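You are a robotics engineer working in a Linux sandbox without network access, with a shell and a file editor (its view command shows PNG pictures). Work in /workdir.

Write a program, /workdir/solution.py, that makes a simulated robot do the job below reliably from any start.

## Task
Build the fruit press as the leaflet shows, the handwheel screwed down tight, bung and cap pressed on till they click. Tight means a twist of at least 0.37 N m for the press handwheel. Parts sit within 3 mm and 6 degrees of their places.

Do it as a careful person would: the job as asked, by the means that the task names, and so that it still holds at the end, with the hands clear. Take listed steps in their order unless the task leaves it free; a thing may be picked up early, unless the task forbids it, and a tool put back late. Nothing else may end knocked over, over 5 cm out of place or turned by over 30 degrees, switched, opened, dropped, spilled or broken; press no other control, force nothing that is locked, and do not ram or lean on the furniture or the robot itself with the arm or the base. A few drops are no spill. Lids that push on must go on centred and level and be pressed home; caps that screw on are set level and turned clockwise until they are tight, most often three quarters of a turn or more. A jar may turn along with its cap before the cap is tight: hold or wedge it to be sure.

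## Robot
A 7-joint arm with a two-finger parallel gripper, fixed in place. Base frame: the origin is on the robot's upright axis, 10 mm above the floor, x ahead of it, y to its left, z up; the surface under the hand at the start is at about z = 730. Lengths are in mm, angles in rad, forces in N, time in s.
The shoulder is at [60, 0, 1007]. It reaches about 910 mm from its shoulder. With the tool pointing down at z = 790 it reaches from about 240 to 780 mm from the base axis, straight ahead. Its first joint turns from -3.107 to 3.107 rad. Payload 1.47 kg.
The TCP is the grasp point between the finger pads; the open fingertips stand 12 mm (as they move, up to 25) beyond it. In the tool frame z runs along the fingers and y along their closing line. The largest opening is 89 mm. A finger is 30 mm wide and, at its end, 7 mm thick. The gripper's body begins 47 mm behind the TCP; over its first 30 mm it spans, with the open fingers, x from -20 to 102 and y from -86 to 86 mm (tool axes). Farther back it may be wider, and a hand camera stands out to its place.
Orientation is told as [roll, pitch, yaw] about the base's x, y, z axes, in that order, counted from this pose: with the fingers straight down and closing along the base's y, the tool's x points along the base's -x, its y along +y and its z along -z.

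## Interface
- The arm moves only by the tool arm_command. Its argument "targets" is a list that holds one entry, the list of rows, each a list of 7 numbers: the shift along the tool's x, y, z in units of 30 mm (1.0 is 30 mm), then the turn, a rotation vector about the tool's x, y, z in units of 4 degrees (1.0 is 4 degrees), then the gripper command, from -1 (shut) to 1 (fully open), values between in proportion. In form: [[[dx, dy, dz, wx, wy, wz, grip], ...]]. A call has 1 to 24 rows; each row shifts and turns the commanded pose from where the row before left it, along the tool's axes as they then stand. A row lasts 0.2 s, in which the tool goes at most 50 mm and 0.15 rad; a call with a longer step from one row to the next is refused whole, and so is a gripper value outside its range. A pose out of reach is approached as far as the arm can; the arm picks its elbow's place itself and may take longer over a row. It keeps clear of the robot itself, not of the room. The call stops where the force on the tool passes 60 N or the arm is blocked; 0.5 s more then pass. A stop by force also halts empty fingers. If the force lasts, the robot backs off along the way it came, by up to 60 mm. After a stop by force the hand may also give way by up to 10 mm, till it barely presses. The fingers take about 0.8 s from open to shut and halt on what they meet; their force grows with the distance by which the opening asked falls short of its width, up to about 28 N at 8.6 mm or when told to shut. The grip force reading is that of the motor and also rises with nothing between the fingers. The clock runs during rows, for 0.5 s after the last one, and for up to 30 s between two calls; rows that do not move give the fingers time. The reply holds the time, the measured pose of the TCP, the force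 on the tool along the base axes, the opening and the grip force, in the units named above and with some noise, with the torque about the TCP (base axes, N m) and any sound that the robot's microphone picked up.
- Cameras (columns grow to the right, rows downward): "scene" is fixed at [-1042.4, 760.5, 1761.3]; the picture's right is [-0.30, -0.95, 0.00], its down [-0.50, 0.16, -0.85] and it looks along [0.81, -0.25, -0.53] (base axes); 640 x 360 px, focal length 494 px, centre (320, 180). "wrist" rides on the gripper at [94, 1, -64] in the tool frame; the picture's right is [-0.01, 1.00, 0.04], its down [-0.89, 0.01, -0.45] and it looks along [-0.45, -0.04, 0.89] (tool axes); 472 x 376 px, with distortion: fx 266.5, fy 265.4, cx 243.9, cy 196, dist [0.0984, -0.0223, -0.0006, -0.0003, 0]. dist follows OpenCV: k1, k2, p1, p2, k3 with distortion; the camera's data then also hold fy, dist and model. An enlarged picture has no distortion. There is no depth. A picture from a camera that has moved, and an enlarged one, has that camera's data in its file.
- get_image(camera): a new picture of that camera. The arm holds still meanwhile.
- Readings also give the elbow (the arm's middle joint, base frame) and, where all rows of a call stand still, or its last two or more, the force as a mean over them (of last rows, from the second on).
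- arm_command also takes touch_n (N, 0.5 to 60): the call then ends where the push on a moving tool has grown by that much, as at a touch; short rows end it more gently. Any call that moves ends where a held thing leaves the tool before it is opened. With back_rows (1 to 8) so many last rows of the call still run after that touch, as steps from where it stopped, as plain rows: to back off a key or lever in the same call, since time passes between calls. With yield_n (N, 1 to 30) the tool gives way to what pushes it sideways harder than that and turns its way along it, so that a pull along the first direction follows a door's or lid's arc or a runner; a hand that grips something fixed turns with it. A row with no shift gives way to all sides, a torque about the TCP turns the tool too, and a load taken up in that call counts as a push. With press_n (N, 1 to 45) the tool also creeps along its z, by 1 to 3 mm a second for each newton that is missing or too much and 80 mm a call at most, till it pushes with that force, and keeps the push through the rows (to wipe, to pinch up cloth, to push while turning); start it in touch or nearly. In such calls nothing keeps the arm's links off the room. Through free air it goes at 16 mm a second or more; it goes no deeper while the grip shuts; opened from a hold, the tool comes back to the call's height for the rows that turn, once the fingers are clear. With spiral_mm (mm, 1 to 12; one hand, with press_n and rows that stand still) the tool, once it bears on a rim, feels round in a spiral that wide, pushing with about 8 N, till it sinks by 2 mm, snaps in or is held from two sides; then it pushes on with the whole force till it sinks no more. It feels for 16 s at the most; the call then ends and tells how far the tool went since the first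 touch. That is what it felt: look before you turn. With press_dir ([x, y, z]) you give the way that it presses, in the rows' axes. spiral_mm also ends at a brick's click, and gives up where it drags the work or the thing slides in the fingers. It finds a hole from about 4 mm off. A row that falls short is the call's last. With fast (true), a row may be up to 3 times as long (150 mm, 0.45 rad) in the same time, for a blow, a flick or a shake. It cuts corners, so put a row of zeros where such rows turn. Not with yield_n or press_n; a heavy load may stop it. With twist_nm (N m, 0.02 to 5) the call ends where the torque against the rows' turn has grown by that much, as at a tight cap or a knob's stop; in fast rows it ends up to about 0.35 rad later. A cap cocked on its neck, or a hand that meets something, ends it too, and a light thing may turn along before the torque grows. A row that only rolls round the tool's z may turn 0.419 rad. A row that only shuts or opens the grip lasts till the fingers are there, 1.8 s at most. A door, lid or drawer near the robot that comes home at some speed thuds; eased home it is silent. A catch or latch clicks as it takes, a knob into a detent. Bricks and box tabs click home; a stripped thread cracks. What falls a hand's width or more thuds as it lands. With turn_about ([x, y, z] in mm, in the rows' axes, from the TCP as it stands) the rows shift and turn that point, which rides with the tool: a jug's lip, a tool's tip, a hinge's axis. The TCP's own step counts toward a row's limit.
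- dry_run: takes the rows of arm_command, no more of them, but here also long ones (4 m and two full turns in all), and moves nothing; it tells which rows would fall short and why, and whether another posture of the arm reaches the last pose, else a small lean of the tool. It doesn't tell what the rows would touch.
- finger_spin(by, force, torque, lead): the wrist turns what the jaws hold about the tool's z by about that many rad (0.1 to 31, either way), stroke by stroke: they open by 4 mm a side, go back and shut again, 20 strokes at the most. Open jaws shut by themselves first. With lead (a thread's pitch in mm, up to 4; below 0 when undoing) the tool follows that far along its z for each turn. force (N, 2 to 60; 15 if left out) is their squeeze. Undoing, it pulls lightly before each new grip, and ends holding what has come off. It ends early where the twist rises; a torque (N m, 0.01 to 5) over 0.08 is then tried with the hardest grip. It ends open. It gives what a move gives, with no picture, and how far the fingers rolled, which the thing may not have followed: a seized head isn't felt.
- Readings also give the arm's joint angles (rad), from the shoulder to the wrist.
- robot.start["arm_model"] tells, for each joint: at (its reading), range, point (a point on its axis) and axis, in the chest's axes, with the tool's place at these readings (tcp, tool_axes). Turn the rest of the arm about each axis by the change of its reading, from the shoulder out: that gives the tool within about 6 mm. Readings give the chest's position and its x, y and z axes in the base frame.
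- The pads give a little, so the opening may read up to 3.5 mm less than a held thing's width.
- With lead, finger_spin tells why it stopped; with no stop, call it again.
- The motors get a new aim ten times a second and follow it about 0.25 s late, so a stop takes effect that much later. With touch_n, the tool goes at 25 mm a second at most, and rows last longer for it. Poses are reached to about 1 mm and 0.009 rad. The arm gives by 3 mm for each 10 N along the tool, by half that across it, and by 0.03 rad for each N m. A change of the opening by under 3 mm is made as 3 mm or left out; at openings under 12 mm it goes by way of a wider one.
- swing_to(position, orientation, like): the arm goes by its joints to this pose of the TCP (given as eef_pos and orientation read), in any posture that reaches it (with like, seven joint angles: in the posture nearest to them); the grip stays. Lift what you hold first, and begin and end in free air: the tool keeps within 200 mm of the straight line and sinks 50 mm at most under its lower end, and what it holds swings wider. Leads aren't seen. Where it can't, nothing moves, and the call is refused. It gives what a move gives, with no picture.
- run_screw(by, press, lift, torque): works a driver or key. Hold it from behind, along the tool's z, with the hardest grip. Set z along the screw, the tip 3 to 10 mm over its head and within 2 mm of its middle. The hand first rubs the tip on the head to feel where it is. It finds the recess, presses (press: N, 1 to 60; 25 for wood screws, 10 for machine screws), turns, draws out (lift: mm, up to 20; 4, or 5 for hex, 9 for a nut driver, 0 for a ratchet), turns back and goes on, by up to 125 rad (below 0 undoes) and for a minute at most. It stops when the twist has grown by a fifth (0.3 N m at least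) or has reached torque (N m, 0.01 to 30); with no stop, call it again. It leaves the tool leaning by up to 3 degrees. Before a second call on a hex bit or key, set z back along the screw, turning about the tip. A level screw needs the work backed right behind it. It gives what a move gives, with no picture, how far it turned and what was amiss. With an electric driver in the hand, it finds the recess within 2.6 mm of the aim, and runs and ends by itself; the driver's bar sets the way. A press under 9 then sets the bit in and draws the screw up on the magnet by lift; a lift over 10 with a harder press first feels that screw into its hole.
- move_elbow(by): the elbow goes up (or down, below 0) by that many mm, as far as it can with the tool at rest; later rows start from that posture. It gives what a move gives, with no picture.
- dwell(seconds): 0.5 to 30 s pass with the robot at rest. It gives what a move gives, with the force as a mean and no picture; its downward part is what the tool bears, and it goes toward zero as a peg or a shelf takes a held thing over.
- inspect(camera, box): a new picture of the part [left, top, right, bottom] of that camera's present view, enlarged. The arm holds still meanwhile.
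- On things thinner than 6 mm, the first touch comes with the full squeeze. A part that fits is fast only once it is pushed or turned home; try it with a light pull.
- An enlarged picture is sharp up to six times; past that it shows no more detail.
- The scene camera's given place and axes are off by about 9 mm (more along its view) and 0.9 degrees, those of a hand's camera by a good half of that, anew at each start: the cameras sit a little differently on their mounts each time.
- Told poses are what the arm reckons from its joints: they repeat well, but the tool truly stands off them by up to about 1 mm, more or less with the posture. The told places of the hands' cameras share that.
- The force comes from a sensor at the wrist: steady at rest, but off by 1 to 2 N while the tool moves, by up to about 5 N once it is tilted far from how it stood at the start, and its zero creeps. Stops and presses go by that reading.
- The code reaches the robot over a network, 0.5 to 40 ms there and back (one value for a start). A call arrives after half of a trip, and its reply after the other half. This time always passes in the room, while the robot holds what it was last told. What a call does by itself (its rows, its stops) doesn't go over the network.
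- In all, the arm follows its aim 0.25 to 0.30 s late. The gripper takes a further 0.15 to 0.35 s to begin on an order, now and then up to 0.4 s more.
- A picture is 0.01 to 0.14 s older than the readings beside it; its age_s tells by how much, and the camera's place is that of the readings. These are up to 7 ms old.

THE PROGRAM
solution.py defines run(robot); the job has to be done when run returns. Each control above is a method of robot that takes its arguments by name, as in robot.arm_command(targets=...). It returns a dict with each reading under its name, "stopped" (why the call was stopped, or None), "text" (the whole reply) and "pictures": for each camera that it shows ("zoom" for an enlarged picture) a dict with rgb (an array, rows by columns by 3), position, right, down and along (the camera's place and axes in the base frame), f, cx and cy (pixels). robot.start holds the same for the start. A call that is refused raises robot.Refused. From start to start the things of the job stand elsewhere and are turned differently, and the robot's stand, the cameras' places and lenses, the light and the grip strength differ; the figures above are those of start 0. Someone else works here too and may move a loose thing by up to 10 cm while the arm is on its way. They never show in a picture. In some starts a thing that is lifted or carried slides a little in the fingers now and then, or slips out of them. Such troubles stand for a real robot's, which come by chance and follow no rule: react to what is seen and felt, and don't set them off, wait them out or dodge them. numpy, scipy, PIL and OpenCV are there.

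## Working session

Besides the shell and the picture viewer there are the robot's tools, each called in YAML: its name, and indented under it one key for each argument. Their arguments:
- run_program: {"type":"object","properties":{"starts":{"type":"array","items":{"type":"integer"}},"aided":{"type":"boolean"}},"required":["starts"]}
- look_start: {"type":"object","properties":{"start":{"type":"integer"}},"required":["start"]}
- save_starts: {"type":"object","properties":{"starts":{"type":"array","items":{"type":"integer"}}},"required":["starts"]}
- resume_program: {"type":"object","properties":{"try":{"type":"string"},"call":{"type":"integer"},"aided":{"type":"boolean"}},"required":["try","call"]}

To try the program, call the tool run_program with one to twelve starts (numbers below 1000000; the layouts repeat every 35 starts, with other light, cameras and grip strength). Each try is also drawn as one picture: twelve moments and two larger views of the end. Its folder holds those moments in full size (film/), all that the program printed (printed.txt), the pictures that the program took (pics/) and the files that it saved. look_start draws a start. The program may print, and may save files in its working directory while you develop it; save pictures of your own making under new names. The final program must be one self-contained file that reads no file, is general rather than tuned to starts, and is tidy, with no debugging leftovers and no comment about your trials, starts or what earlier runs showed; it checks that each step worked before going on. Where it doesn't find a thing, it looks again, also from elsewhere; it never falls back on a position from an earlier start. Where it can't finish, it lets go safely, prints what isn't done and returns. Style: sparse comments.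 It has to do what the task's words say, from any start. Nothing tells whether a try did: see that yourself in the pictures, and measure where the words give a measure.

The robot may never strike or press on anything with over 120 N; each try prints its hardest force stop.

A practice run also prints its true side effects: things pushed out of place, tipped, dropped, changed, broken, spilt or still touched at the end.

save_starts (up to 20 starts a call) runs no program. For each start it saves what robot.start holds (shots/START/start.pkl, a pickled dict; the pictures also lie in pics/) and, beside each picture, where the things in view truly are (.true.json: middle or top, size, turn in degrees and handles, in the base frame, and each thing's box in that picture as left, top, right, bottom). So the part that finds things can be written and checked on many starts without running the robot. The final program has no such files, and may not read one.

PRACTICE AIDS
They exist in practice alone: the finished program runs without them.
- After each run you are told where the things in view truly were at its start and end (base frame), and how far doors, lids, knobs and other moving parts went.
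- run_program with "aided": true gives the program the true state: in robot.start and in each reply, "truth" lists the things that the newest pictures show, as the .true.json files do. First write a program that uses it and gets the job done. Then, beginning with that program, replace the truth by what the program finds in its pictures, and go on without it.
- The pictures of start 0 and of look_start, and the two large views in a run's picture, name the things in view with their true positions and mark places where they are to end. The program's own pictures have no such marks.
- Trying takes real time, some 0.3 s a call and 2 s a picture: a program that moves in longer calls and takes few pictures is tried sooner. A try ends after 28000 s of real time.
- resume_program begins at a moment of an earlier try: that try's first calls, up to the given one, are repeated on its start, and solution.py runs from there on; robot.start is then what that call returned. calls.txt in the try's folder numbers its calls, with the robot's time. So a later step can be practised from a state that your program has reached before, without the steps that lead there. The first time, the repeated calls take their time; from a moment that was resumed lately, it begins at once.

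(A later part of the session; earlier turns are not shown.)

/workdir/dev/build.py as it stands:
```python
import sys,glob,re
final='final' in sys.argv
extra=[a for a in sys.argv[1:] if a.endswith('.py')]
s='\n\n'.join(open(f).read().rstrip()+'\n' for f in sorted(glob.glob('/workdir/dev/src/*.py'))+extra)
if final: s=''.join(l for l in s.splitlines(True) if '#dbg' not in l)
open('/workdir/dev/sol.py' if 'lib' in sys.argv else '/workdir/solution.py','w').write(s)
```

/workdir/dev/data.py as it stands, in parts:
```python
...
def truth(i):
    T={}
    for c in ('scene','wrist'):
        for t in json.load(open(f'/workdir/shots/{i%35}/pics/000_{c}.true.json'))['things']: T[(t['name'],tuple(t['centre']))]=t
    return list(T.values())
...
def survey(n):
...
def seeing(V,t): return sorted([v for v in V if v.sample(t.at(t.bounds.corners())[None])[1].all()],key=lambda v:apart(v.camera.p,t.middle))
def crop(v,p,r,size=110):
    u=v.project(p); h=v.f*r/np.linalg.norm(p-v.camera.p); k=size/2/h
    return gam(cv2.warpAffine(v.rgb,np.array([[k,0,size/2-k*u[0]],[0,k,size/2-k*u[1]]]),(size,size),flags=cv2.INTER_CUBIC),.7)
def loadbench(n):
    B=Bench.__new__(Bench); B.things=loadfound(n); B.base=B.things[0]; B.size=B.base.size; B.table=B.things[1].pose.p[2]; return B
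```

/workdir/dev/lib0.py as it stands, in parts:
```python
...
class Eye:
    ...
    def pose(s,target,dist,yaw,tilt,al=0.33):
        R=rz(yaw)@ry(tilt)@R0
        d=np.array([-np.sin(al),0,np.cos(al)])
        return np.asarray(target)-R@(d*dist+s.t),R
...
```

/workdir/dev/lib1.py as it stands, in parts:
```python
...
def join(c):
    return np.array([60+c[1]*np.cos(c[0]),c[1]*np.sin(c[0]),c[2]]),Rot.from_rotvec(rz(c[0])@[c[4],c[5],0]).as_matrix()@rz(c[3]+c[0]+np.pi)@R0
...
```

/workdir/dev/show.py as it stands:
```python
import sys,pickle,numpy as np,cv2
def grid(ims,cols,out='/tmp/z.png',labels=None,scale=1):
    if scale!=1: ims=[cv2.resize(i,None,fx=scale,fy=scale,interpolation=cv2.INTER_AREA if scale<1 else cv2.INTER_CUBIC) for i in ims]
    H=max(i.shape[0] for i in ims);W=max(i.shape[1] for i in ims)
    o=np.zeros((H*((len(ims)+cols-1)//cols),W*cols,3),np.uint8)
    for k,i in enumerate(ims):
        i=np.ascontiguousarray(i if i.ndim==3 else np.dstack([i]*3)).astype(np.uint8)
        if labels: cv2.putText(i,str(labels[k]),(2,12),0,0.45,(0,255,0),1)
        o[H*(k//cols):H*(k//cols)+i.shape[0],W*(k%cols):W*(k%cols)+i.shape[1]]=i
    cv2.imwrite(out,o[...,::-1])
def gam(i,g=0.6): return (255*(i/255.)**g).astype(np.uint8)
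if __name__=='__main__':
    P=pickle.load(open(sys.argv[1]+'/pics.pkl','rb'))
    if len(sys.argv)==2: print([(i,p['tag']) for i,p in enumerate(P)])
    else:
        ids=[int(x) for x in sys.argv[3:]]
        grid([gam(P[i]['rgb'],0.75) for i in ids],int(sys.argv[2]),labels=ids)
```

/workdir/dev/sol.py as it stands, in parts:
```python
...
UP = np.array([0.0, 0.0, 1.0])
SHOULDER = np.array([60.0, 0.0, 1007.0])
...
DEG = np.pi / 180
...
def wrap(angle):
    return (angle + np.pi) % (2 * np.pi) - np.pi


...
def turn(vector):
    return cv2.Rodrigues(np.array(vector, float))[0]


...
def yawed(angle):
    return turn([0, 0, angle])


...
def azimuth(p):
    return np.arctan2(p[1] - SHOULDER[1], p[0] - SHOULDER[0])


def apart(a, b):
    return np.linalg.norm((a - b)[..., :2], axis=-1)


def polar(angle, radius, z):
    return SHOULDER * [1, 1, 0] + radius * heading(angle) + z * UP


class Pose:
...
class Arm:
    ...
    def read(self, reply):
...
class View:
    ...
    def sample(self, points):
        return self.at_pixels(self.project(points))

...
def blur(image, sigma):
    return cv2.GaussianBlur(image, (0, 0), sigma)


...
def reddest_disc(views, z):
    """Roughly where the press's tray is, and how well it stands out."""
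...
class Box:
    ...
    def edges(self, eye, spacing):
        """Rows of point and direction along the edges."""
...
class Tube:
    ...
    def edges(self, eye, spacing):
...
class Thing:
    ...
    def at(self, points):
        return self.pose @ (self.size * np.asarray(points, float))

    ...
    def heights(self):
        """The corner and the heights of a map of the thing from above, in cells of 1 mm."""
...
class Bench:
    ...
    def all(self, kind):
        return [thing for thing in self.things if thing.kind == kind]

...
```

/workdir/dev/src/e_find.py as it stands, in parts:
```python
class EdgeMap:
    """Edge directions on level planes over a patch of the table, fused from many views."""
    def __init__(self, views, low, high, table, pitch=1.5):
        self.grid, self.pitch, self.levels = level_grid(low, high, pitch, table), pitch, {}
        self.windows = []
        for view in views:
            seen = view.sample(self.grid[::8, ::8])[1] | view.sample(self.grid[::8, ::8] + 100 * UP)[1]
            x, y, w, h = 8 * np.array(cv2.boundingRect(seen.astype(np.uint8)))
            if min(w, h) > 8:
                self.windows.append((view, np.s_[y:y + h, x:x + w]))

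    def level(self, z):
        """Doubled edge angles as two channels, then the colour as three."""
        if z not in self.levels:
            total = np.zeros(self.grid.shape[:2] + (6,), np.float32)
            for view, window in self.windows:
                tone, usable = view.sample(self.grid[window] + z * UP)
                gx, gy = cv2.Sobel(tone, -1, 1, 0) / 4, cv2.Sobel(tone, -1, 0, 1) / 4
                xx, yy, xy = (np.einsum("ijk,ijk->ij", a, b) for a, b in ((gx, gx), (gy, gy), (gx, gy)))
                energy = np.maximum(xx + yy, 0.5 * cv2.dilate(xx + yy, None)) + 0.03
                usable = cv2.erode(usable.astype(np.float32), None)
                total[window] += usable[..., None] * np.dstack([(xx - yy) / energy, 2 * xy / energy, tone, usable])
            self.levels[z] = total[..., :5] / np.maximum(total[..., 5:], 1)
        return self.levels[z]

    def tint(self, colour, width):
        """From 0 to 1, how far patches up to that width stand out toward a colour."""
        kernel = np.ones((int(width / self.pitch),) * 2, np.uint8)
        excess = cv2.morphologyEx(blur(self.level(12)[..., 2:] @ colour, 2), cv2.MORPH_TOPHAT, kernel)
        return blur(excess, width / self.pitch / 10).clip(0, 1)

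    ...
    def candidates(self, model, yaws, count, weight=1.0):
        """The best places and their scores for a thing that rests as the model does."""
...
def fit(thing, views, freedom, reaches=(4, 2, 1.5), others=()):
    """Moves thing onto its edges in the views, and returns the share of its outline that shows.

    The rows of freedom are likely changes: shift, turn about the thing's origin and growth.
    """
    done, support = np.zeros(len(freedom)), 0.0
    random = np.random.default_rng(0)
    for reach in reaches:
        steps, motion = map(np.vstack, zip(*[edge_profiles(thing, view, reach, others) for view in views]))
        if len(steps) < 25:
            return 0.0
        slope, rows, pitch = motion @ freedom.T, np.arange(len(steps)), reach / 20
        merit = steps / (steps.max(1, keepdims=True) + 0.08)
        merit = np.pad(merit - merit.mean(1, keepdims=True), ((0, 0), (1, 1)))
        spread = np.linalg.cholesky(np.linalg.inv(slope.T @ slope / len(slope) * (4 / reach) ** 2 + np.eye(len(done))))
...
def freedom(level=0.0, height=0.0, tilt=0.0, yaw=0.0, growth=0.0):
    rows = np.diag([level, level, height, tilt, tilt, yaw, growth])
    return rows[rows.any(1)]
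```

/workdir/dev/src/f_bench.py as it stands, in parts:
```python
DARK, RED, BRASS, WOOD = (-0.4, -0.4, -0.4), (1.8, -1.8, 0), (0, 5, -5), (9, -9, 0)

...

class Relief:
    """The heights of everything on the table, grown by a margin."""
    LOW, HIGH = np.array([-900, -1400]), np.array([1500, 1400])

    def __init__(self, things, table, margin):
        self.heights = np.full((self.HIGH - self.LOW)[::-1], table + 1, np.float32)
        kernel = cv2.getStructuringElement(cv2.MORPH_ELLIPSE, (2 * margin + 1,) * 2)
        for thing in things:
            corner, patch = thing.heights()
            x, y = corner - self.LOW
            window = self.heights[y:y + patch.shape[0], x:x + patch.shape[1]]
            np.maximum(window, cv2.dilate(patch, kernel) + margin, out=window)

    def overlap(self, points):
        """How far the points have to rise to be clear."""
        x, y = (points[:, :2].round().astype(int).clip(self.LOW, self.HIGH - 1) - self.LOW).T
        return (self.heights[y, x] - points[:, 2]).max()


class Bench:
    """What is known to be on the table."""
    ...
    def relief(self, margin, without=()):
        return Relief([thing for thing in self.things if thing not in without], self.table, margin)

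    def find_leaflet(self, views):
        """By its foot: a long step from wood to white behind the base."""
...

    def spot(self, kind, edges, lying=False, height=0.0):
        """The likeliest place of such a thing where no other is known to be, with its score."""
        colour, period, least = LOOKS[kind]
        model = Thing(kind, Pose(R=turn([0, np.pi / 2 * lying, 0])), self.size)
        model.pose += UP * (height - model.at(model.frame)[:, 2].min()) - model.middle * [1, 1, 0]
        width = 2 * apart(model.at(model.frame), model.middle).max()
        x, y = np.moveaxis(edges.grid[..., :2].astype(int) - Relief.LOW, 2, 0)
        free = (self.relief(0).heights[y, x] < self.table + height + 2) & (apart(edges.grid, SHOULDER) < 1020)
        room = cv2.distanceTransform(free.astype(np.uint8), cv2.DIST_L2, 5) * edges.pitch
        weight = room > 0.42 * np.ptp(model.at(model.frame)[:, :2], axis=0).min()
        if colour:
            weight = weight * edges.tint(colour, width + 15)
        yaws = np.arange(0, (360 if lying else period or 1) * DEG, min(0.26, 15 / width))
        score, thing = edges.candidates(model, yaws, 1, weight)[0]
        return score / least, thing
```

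View /tmp/z.png

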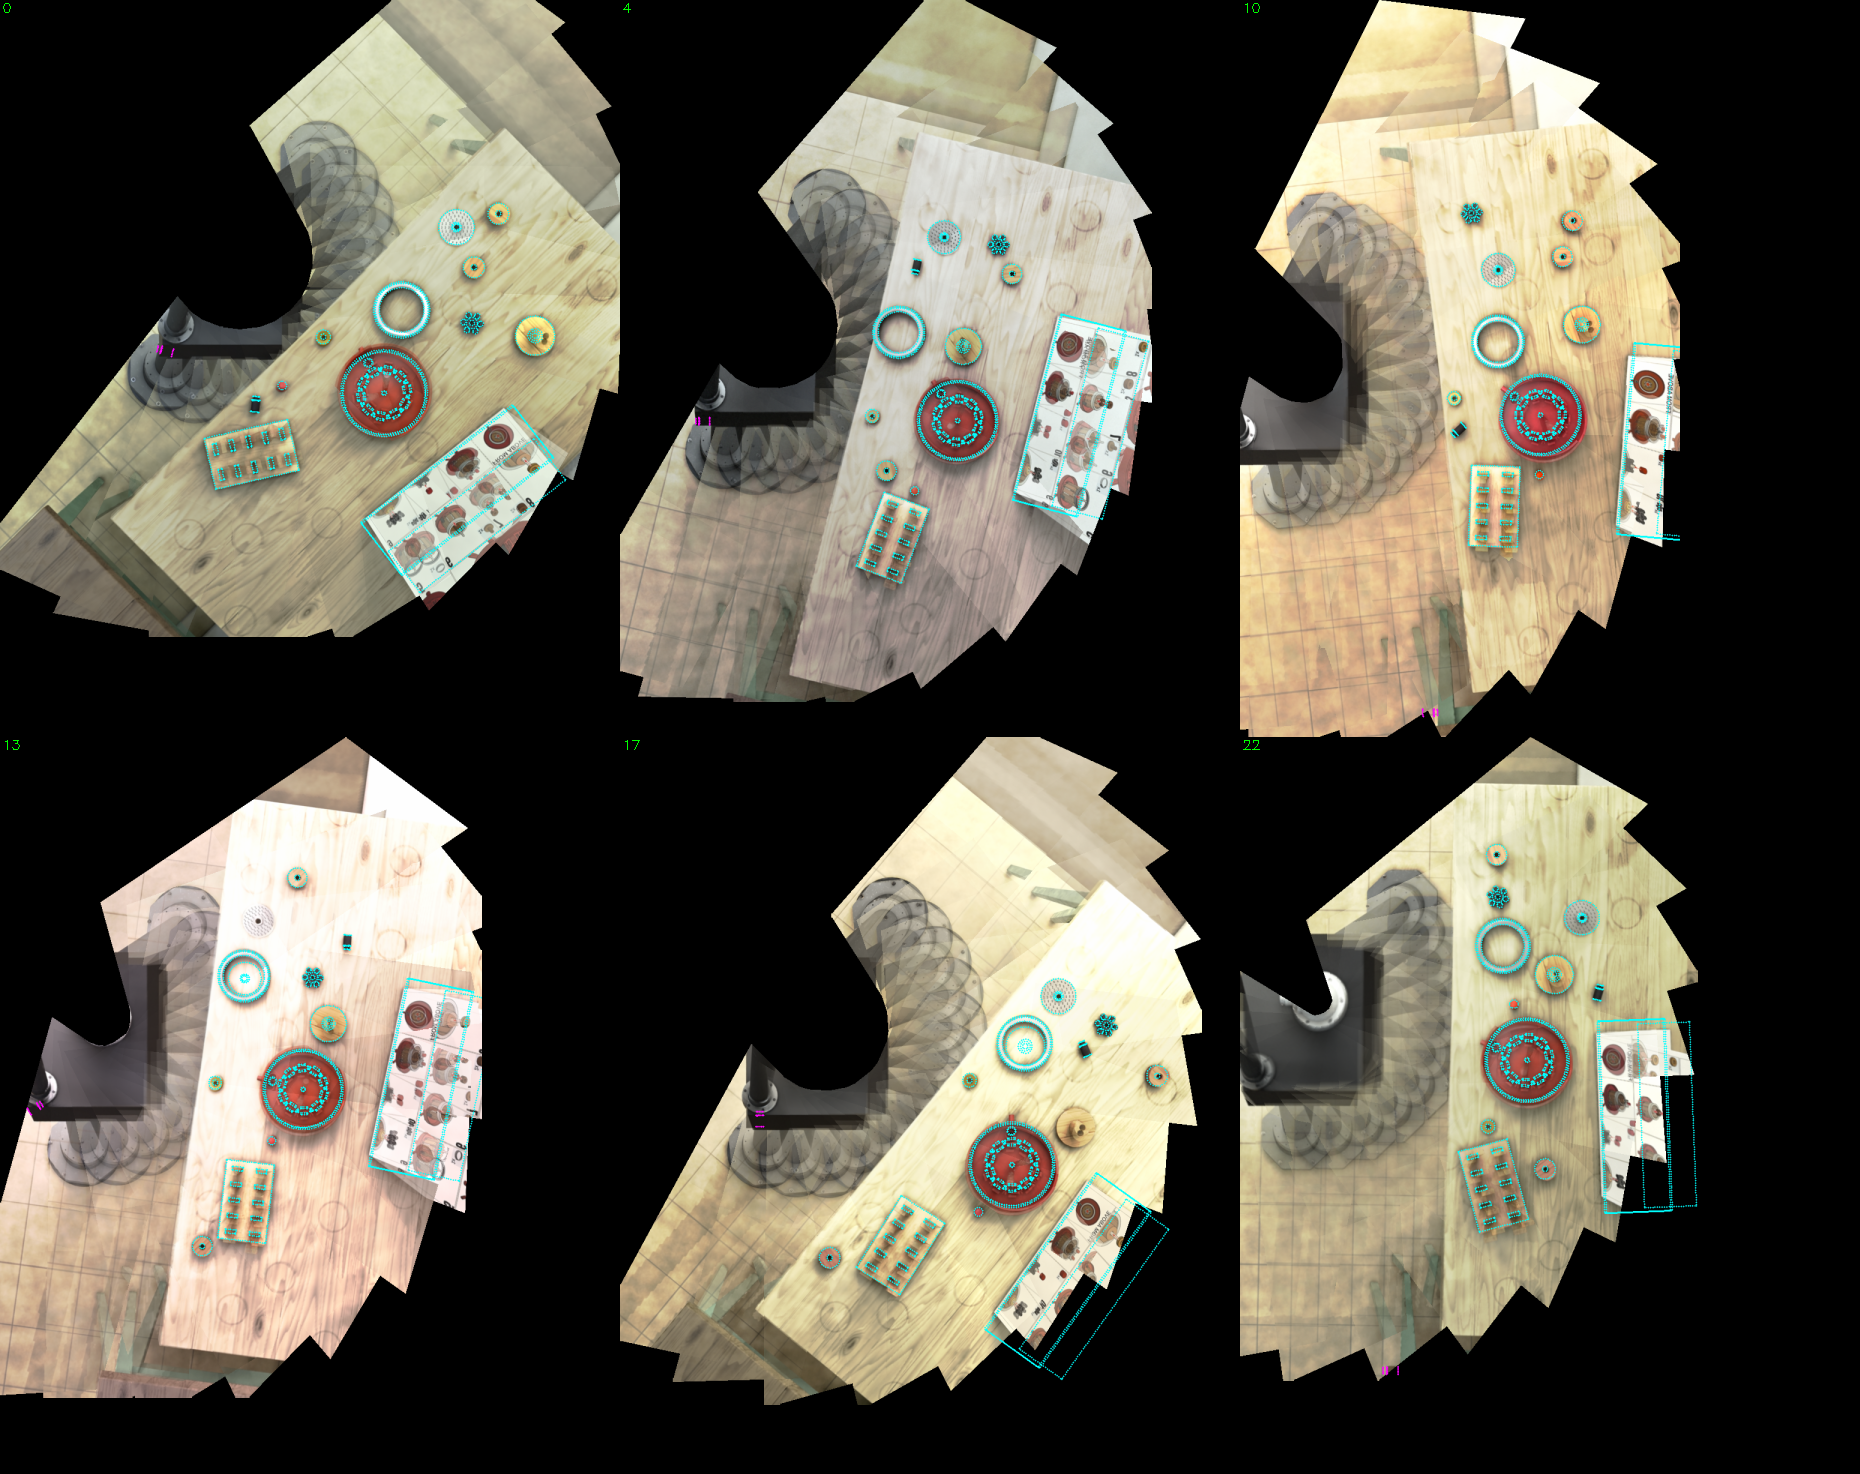

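```bash
cd /workdir && python3 - <<'E'
p='dev/src/e_find.py'; s=open(p).read()
s=s.replace("None)) + 0.03\n","None)) + 0.008\n").replace("np.maximum(total[..., 5:], 1)","np.maximum(total[..., 5:], min(len(self.windows), 1.4) or 1)")
s=s.replace("return blur(excess, width / self.pitch / 10).clip(0, 1)","return blur(excess, width / self.pitch / 14).clip(0, 1) ** 2")
open(p,'w').write(s)
p='dev/src/f_bench.py'; s=open(p).read()
s=s.replace("(apart(edges.grid, SHOULDER) < 1020)","(abs(apart(edges.grid, SHOULDER) - 585) < 395)").replace("(-0.4, -0.4, -0.4)","(-0.37, -0.37, -0.37)").replace("(9, -9, 0)","(12, -12, 0)")
open(p,'w').write(s)
E
cat > /tmp/a.py <<'E'
import sys; sys.path.insert(0,'/workdir/dev')
from data import *
cv2.setNumThreads(1)
NAME={'hoop':'basket hoop','block':'pressing block'}
for n in [13,17,10,4,2,18,15,14,0,22][int(sys.argv[1])::2]:
    wide,zoom,tiles,c,z=survey(n); T=truth(n); t0=time.time()
    B=loadbench(n); b=B.base; B.things=B.things[:3]
    arc=np.array([polar(azimuth(b.pose.p)+a,r,0) for a in np.linspace(-1.5,1.5,13) for r in (200,950)])
    em=EdgeMap(tiles,arc.min(0),arc.max(0),z)
    o=f'n{n:2d}'
    for k in ('hoop','pressing plate','block','block','handwheel','thrust ring','bung','cap','drain grid'):
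        sc,t=B.spot(k,em,k=='bung'); B.things.append(t)
        tr=np.array([t['centre'] for t in T if t['name']==NAME.get(k,k)]).reshape(-1,3)
        V=seeing(tiles,t) or tiles
        q=fit(t,V,freedom(3,yaw=.1))
        o+=f' | {k[-4:]} {sc:.1f} q{q:.2f}'+('!%.0f'%apart(tr,t.middle).min() if len(tr) and apart(tr,t.middle).min()>2 else '')
    o+=' || '+' '.join('%.1f'%B.spot(k,em,k=='bung')[0] for k in ('hoop','pressing plate','block','handwheel','thrust ring','bung','cap','drain grid'))
    print(o,round(time.time()-t0),flush=True)
E
export OMP_NUM_THREADS=1; time (timeout 570 python3 /tmp/a.py 0 > /tmp/o0 & sleep 1; timeout 570 python3 /tmp/a.py 1 > /tmp/o1; wait); cat /tmp/o0 /tmp/o1 | grep -v ^cal | sort
```

```text
n 0 | hoop 1.8 q0.33 | late 1.6 q0.34 | lock 1.8 q0.37 | lock 1.5 q0.35 | heel 2.1 q0.27 | ring 1.6 q0.26 | bung 1.8 q0.36 | cap 2.1 q0.35 | grid 1.8 q0.44 || 0.4 1.3 0.5 0.5 0.3 1.3 0.3 1.0 37
n 2 | hoop 1.8 q0.37 | late 1.5 q0.15!226 | lock 1.6 q0.39 | lock 1.5 q0.32 | heel 1.5 q0.28 | ring 1.7 q0.36 | bung 2.5 q0.40 | cap 2.5 q0.34 | grid 1.4 q0.36 || 0.6 1.4 0.8 0.5 0.2 1.2 0.3 1.0 38
n 4 | hoop 1.6 q0.26 | late 1.6 q0.34 | lock 1.6 q0.38 | lock 1.5 q0.37 | heel 2.6 q0.33 | ring 1.6 q0.38 | bung 2.6 q0.27 | cap 3.0 q0.42 | grid 1.4 q0.29 || 0.4 1.5 0.6 0.5 0.2 1.6 0.5 1.2 34
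n10 | hoop 1.8 q0.30 | late 1.6 q0.33!2 | lock 1.3 q0.34 | lock 1.2 q0.35!5 | heel 1.7 q0.32 | ring 1.6 q0.33 | bung 2.2 q0.28 | cap 2.6 q0.28 | grid 1.5 q0.38 || 0.4 1.3 0.6 0.5 0.5 1.4 0.9 1.0 35
n13 | hoop 1.6 q0.27 | late 1.4 q0.11!248 | lock 1.6 q0.34 | lock 1.6 q0.38 | heel 2.7 q0.31 | ring 1.6 q0.32 | bung 2.8 q0.34 | cap 3.2 q0.38 | grid 0.9 q0.12!981 || 0.7 1.4 0.6 0.6 0.3 1.4 0.2 0.9 34
n14 | hoop 1.8 q0.33 | late 1.8 q0.44 | lock 1.6 q0.35 | lock 1.6 q0.34!2 | heel 1.1 q0.19 | ring 1.9 q0.34 | bung 2.3 q0.35 | cap 2.8 q0.30 | grid 1.5 q0.30 || 0.4 1.6 0.7 0.5 0.3 1.6 0.4 1.3 37
n15 | hoop 1.8 q0.32 | late 1.7 q0.40 | lock 1.5 q0.26 | lock 1.4 q0.28 | heel 1.6 q0.29 | ring 2.0 q0.29 | bung 1.6 q0.13 | cap 2.5 q0.20 | grid 1.5 q0.23 || 0.5 1.5 0.5 0.5 0.3 1.4 0.4 1.3 35
n17 | hoop 1.9 q0.45!2 | late 1.6 q0.15!238 | lock 1.7 q0.37!2 | lock 1.2 q0.34 | heel 2.2 q0.26 | ring 1.9 q0.33 | bung 1.9 q0.21 | cap 2.7 q0.28 | grid 1.4 q0.33 || 0.7 1.4 0.7 0.5 0.4 1.3 1.4 0.8 39
n18 | hoop 1.6 q0.30 | late 1.6 q0.35 | lock 1.6 q0.32 | lock 1.5 q0.29 | heel 2.2 q0.32 | ring 2.1 q0.31 | bung 2.1 q0.32 | cap 2.9 q0.32 | grid 1.4 q0.37 || 0.4 1.5 0.5 0.5 0.1 1.4 0.1 1.1 35
n22 | hoop 1.7 q0.22 | late 1.8 q0.37 | lock 1.6 q0.25 | lock 1.4 q0.30 | heel 2.6 q0.30 | ring 1.4 q0.32 | bung 3.0 q0.26 | cap 2.6 q0.21 | grid 1.6 q0.25 || 0.4 1.5 0.3 0.7 0.5 1.6 0.4 1.2 35
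real	3m2.944s
user	5m56.656s
sys	0m1.163s
```

```bash
cd /workdir && cat > /tmp/b.py <<'E'
import sys; sys.path.insert(0,'/workdir/dev')
from data import *
ims=[];L=[]
for n,name in ((13,'drain grid'),(10,'pressing block'),(17,'drain grid'),(18,'drain grid'),(15,'bung'),(17,'bung'),(14,'handwheel')):
    wide,zoom,tiles,c,z=survey(n); B=loadbench(n)
    for p in [np.array(t['centre']) for t in truth(n) if t['name']==name] or [B.all(name)[0].middle]:
        for v in seeing(tiles,Thing('cap',Pose(p),1))[:2]: ims.append(crop(v,p,65,240)); L.append(n)
grid(ims,6,labels=L)
E
python3 /tmp/b.py
```

```text
(no output)
```

View /tmp/z.png

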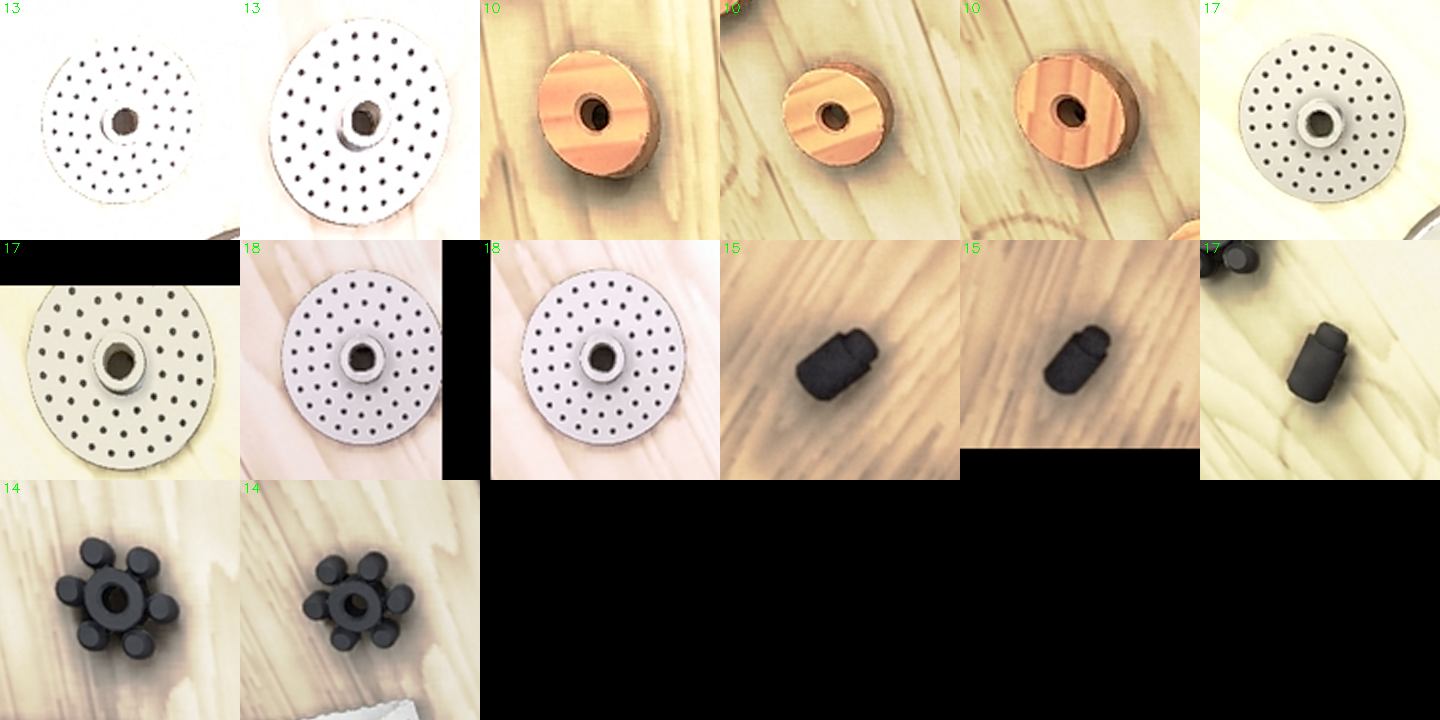

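```bash
cd /workdir && python3 - <<'E'
p='dev/src/f_bench.py'; s=open(p).read()
a=s.index('DARK, RED'); b=s.index('class Relief')
s=s[:a]+'''# The colour by which a part stands out from the table, and how wide that patch is at most.
TINTS = {"pressing plate": ((12, -12, 0), 120), "block": ((12, -12, 0), 65), "thrust ring": ((0, 5, -5), 50),
         "handwheel": ((-0.4,) * 3, 70), "bung": ((-0.35,) * 3, 45), "drain grid": ((-0.8,) * 3, 22),
         "cap": ((1.6, -1.6, 0), 36)}
SYMMETRY = {"full rack": 2, "stave": 2, "handwheel": 6}


'''+s[b:]
a=s.index('    def spot(')
s=s[:a]+'''    def spot(self, kind, edges, rest=np.eye(3), height=0.0):
        """A score and the likeliest place for such a thing, where no other is known to be."""
        model = Thing(kind, Pose(R=rest), self.size)
        model.pose += UP * (height - model.at(model.frame)[:, 2].min()) - model.middle * [1, 1, 0]
        narrow, wide = np.sort(np.ptp(model.at(model.frame)[:, :2], axis=0))
        x, y = np.moveaxis(edges.grid[..., :2].astype(int) - Relief.LOW, 2, 0)
        free = self.relief(0).heights[y, x] < self.table + height + 2
        room = cv2.distanceTransform(free.astype(np.uint8), cv2.DIST_L2, 5) * edges.pitch
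        weight = (room > 0.42 * narrow) & (abs(apart(edges.grid, SHOULDER) - 580) < 370)
        if kind in TINTS:
            weight = weight * edges.tint(*TINTS[kind])
        lying = model.pose.tilt > 1
        span = 2 * np.pi / (1 if lying else SYMMETRY.get(kind, 360))
        found = []
        for score, thing in edges.candidates(model, np.arange(0, span, min(0.26, 16 / wide)), 3, weight):
            half_turn = Pose(thing.middle, yawed(np.pi)) @ Pose(-thing.middle)
            for twin in [thing] + lying * [Thing(kind, half_turn @ thing.pose, self.size)]:
                found.append((score * fit(twin, edges.views, freedom(level=3, yaw=0.1)), twin))
        return max(found, key=lambda entry: entry[0])
'''
open(p,'w').write(s)
p='dev/src/e_find.py'; s=open(p).read()
s=s.replace("        self.windows = []\n","        self.views, self.windows = views, []\n").replace("None)) + 0.008\n","None)) + 0.015\n")
s=s.replace('''    done, support = np.zeros(len(freedom)), 0.0
''','''    views = [view for view in views if view.sample(thing.at(thing.frame)[None])[1].mean() > 0.1]
    if not views:
        return 0.0
    done, support = np.zeros(len(freedom)), 0.0
''')
open(p,'w').write(s)
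E
cat > /tmp/a.py <<'E'
import sys; sys.path.insert(0,'/workdir/dev')
from data import *
cv2.setNumThreads(1)
NAME={'hoop':'basket hoop','block':'pressing block'}
LY=lambda k: turn([0,np.pi/2*(k=='bung'),0])
for n in [13,17,10,2,15,14,23,25,26,27,28,30,31,32,33][int(sys.argv[1])::2]:
    wide,zoom,tiles,c,z=survey(n); T=truth(n); t0=time.time()
    B=Bench(z,zoom,reddest_disc(wide,z+45)[0]); b=B.base
    B.find_leaflet(wide+tiles); t1=time.time()
    arc=np.array([polar(azimuth(b.pose.p)+a,r,0) for a in np.linspace(-1.5,1.5,13) for r in (200,950)])
    em=EdgeMap(tiles,arc.min(0),arc.max(0),z,2.0)
    o=f'n{n:2d}'
    for k in ('full rack','hoop','pressing plate','block','block','handwheel','thrust ring','bung','cap','drain grid'):
        sc,t=B.spot(k,em,LY(k)); B.things.append(t)
        tr=np.array([t['centre'] for t in T if t['name']==NAME.get(k,k)]).reshape(-1,3)
        o+=f' | {k[-4:]} {sc*100:.0f}'+('!%.0f'%apart(tr,t.middle).min() if len(tr) and apart(tr,t.middle).min()>2 else '')
    t2=time.time()
    o+=' || '+' '.join('%.0f'%(100*B.spot(k,em,LY(k))[0]) for k in ('hoop','pressing plate','block','handwheel','thrust ring','bung','cap','drain grid'))
    A=[wrap(azimuth(t.middle)-azimuth(b.middle))/DEG for t in B.things]
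    print(o,'|',round(t1-t0),round(t2-t1),round(min(A)),round(max(A)),flush=True)
    pickle.dump([(t.kind,t.pose.p,t.pose.R,t.size) for t in B.things],open(f'/tmp/found{n}.pkl','wb'))
E
export OMP_NUM_THREADS=1; time (timeout 570 python3 /tmp/a.py 0 > /tmp/o0 & sleep 1; timeout 570 python3 /tmp/a.py 1 > /tmp/o1; wait); cat /tmp/o0 /tmp/o1 | grep -v ^cal | sort
```

```text
Traceback (most recent call last):
  File "/tmp/a.py", line 14, in <module>
    sc,t=B.spot(k,em,LY(k)); B.things.append(t)
         ~~~~~~^^^^^^^^^^^^
  File "/workdir/dev/sol.py", line 779, in spot
    for twin in [thing] + lying * [Thing(kind, half_turn @ thing.pose, self.size)]:
                          ~~~~~~^~~~~~~~~~~~~~~~~~~~~~~~~~~~~~~~~~~~~~~~~~~~~~~~~~
TypeError: can't multiply sequence by non-int of type 'numpy.bool'
Traceback (most recent call last):
  File "/tmp/a.py", line 14, in <module>
    sc,t=B.spot(k,em,LY(k)); B.things.append(t)
         ~~~~~~^^^^^^^^^^^^
  File "/workdir/dev/sol.py", line 779, in spot
    for twin in [thing] + lying * [Thing(kind, half_turn @ thing.pose, self.size)]:
                          ~~~~~~^~~~~~~~~~~~~~~~~~~~~~~~~~~~~~~~~~~~~~~~~~~~~~~~~~
TypeError: can't multiply sequence by non-int of type 'numpy.bool'

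real	0m14.081s
user	0m26.100s
sys	0m0.395s
```

```bash
cd /workdir && sed -i 's/lying = model.pose.tilt > 1$/lying = bool(model.pose.tilt > 1)/' dev/src/f_bench.py; export OMP_NUM_THREADS=1; time (timeout 570 python3 /tmp/a.py 0 > /tmp/o0 & sleep 1; timeout 570 python3 /tmp/a.py 1 > /tmp/o1; wait); cat /tmp/o0 /tmp/o1 | grep -v ^cal | sort
```

```text
n 2 | rack 15 | hoop 23 | late 18 | lock 23 | lock 16 | heel 7 | ring 20 | bung 18 | cap 22 | grid 16 || 2 2 1 1 0 3 1 5 | 5 24 -50 40
n10 | rack 14 | hoop 19 | late 18!2 | lock 17 | lock 12!4 | heel 9 | ring 22 | bung 11 | cap 19 | grid 19 || 2 8 3 1 2 4 3 1 | 6 22 -54 24
n13 | rack 13 | hoop 18 | late 17 | lock 22 | lock 20 | heel 14 | ring 18 | bung 17 | cap 29 | grid 6 || 1 1 2 1 0 2 1 2 | 6 23 -56 47
n14 | rack 11 | hoop 20 | late 25 | lock 20 | lock 19!2 | heel 3 | ring 22 | bung 13 | cap 23 | grid 18 || 2 2 3 1 1 5 1 1 | 6 23 -50 35
n15 | rack 8 | hoop 22 | late 16 | lock 15 | lock 14 | heel 8 | ring 23 | bung 8 | cap 13 | grid 14 || 2 1 2 1 1 5 1 2 | 6 22 -49 29
n17 | rack 14 | hoop 27 | late 18 | lock 21 | lock 16 | heel 8 | ring 23 | bung 10 | cap 19 | grid 15 || 2 1 1 1 1 4 5 1 | 6 23 -44 52
n23 | rack 16 | hoop 25!2 | late 24!2 | lock 20!2 | lock 17!2 | heel 9 | ring 20 | bung 17 | cap 23 | grid 23 || 2 2 2 1 1 3 1 2 | 5 22 -50 41
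n25 | rack 10 | hoop 23 | late 19 | lock 25 | lock 21 | heel 8 | ring 24 | bung 8 | cap 19 | grid 19 || 2 1 1 2 3 5 1 1 | 5 21 -55 36
n26 | rack 11 | hoop 17 | late 18 | lock 21 | lock 13 | heel 11 | ring 22 | bung 12 | cap 22 | grid 15 || 2 4 2 1 0 5 1 2 | 6 21 -62 24
n27 | rack 12 | hoop 22 | late 30 | lock 30 | lock 19 | heel 12 | ring 24 | bung 11 | cap 13 | grid 17 || 2 3 7 2 6 4 2 2 | 6 20 -57 26
n28 | rack 25 | hoop 31 | late 23 | lock 23 | lock 21 | heel 8 | ring 29 | bung 10 | cap 29 | grid 24 || 2 1 1 1 1 3 1 2 | 5 16 -44 30
n30 | rack 14 | hoop 16 | late 20 | lock 18 | lock 14 | heel 10 | ring 25 | bung 8 | cap 16 | grid 18 || 2 1 2 1 1 4 1 1 | 5 16 -61 28
n31 | rack 14 | hoop 24 | late 23 | lock 24 | lock 17 | heel 12 | ring 23 | bung 13 | cap 23 | grid 18 || 2 2 2 1 2 5 1 1 | 5 17 -49 27
n32 | rack 14 | hoop 21 | late 19 | lock 17 | lock 15 | heel 10 | ring 20 | bung 11 | cap 20 | grid 22 || 2 6 2 1 1 3 2 2 | 5 17 -48 34
n33 | rack 11 | hoop 25 | late 25 | lock 21 | lock 15 | heel 8 | ring 14 | bung 8 | cap 22 | grid 26 || 2 5 3 1 1 6 1 1 | 5 20 -46 59
real	4m46.596s
user	8m54.473s
sys	0m1.130s
```

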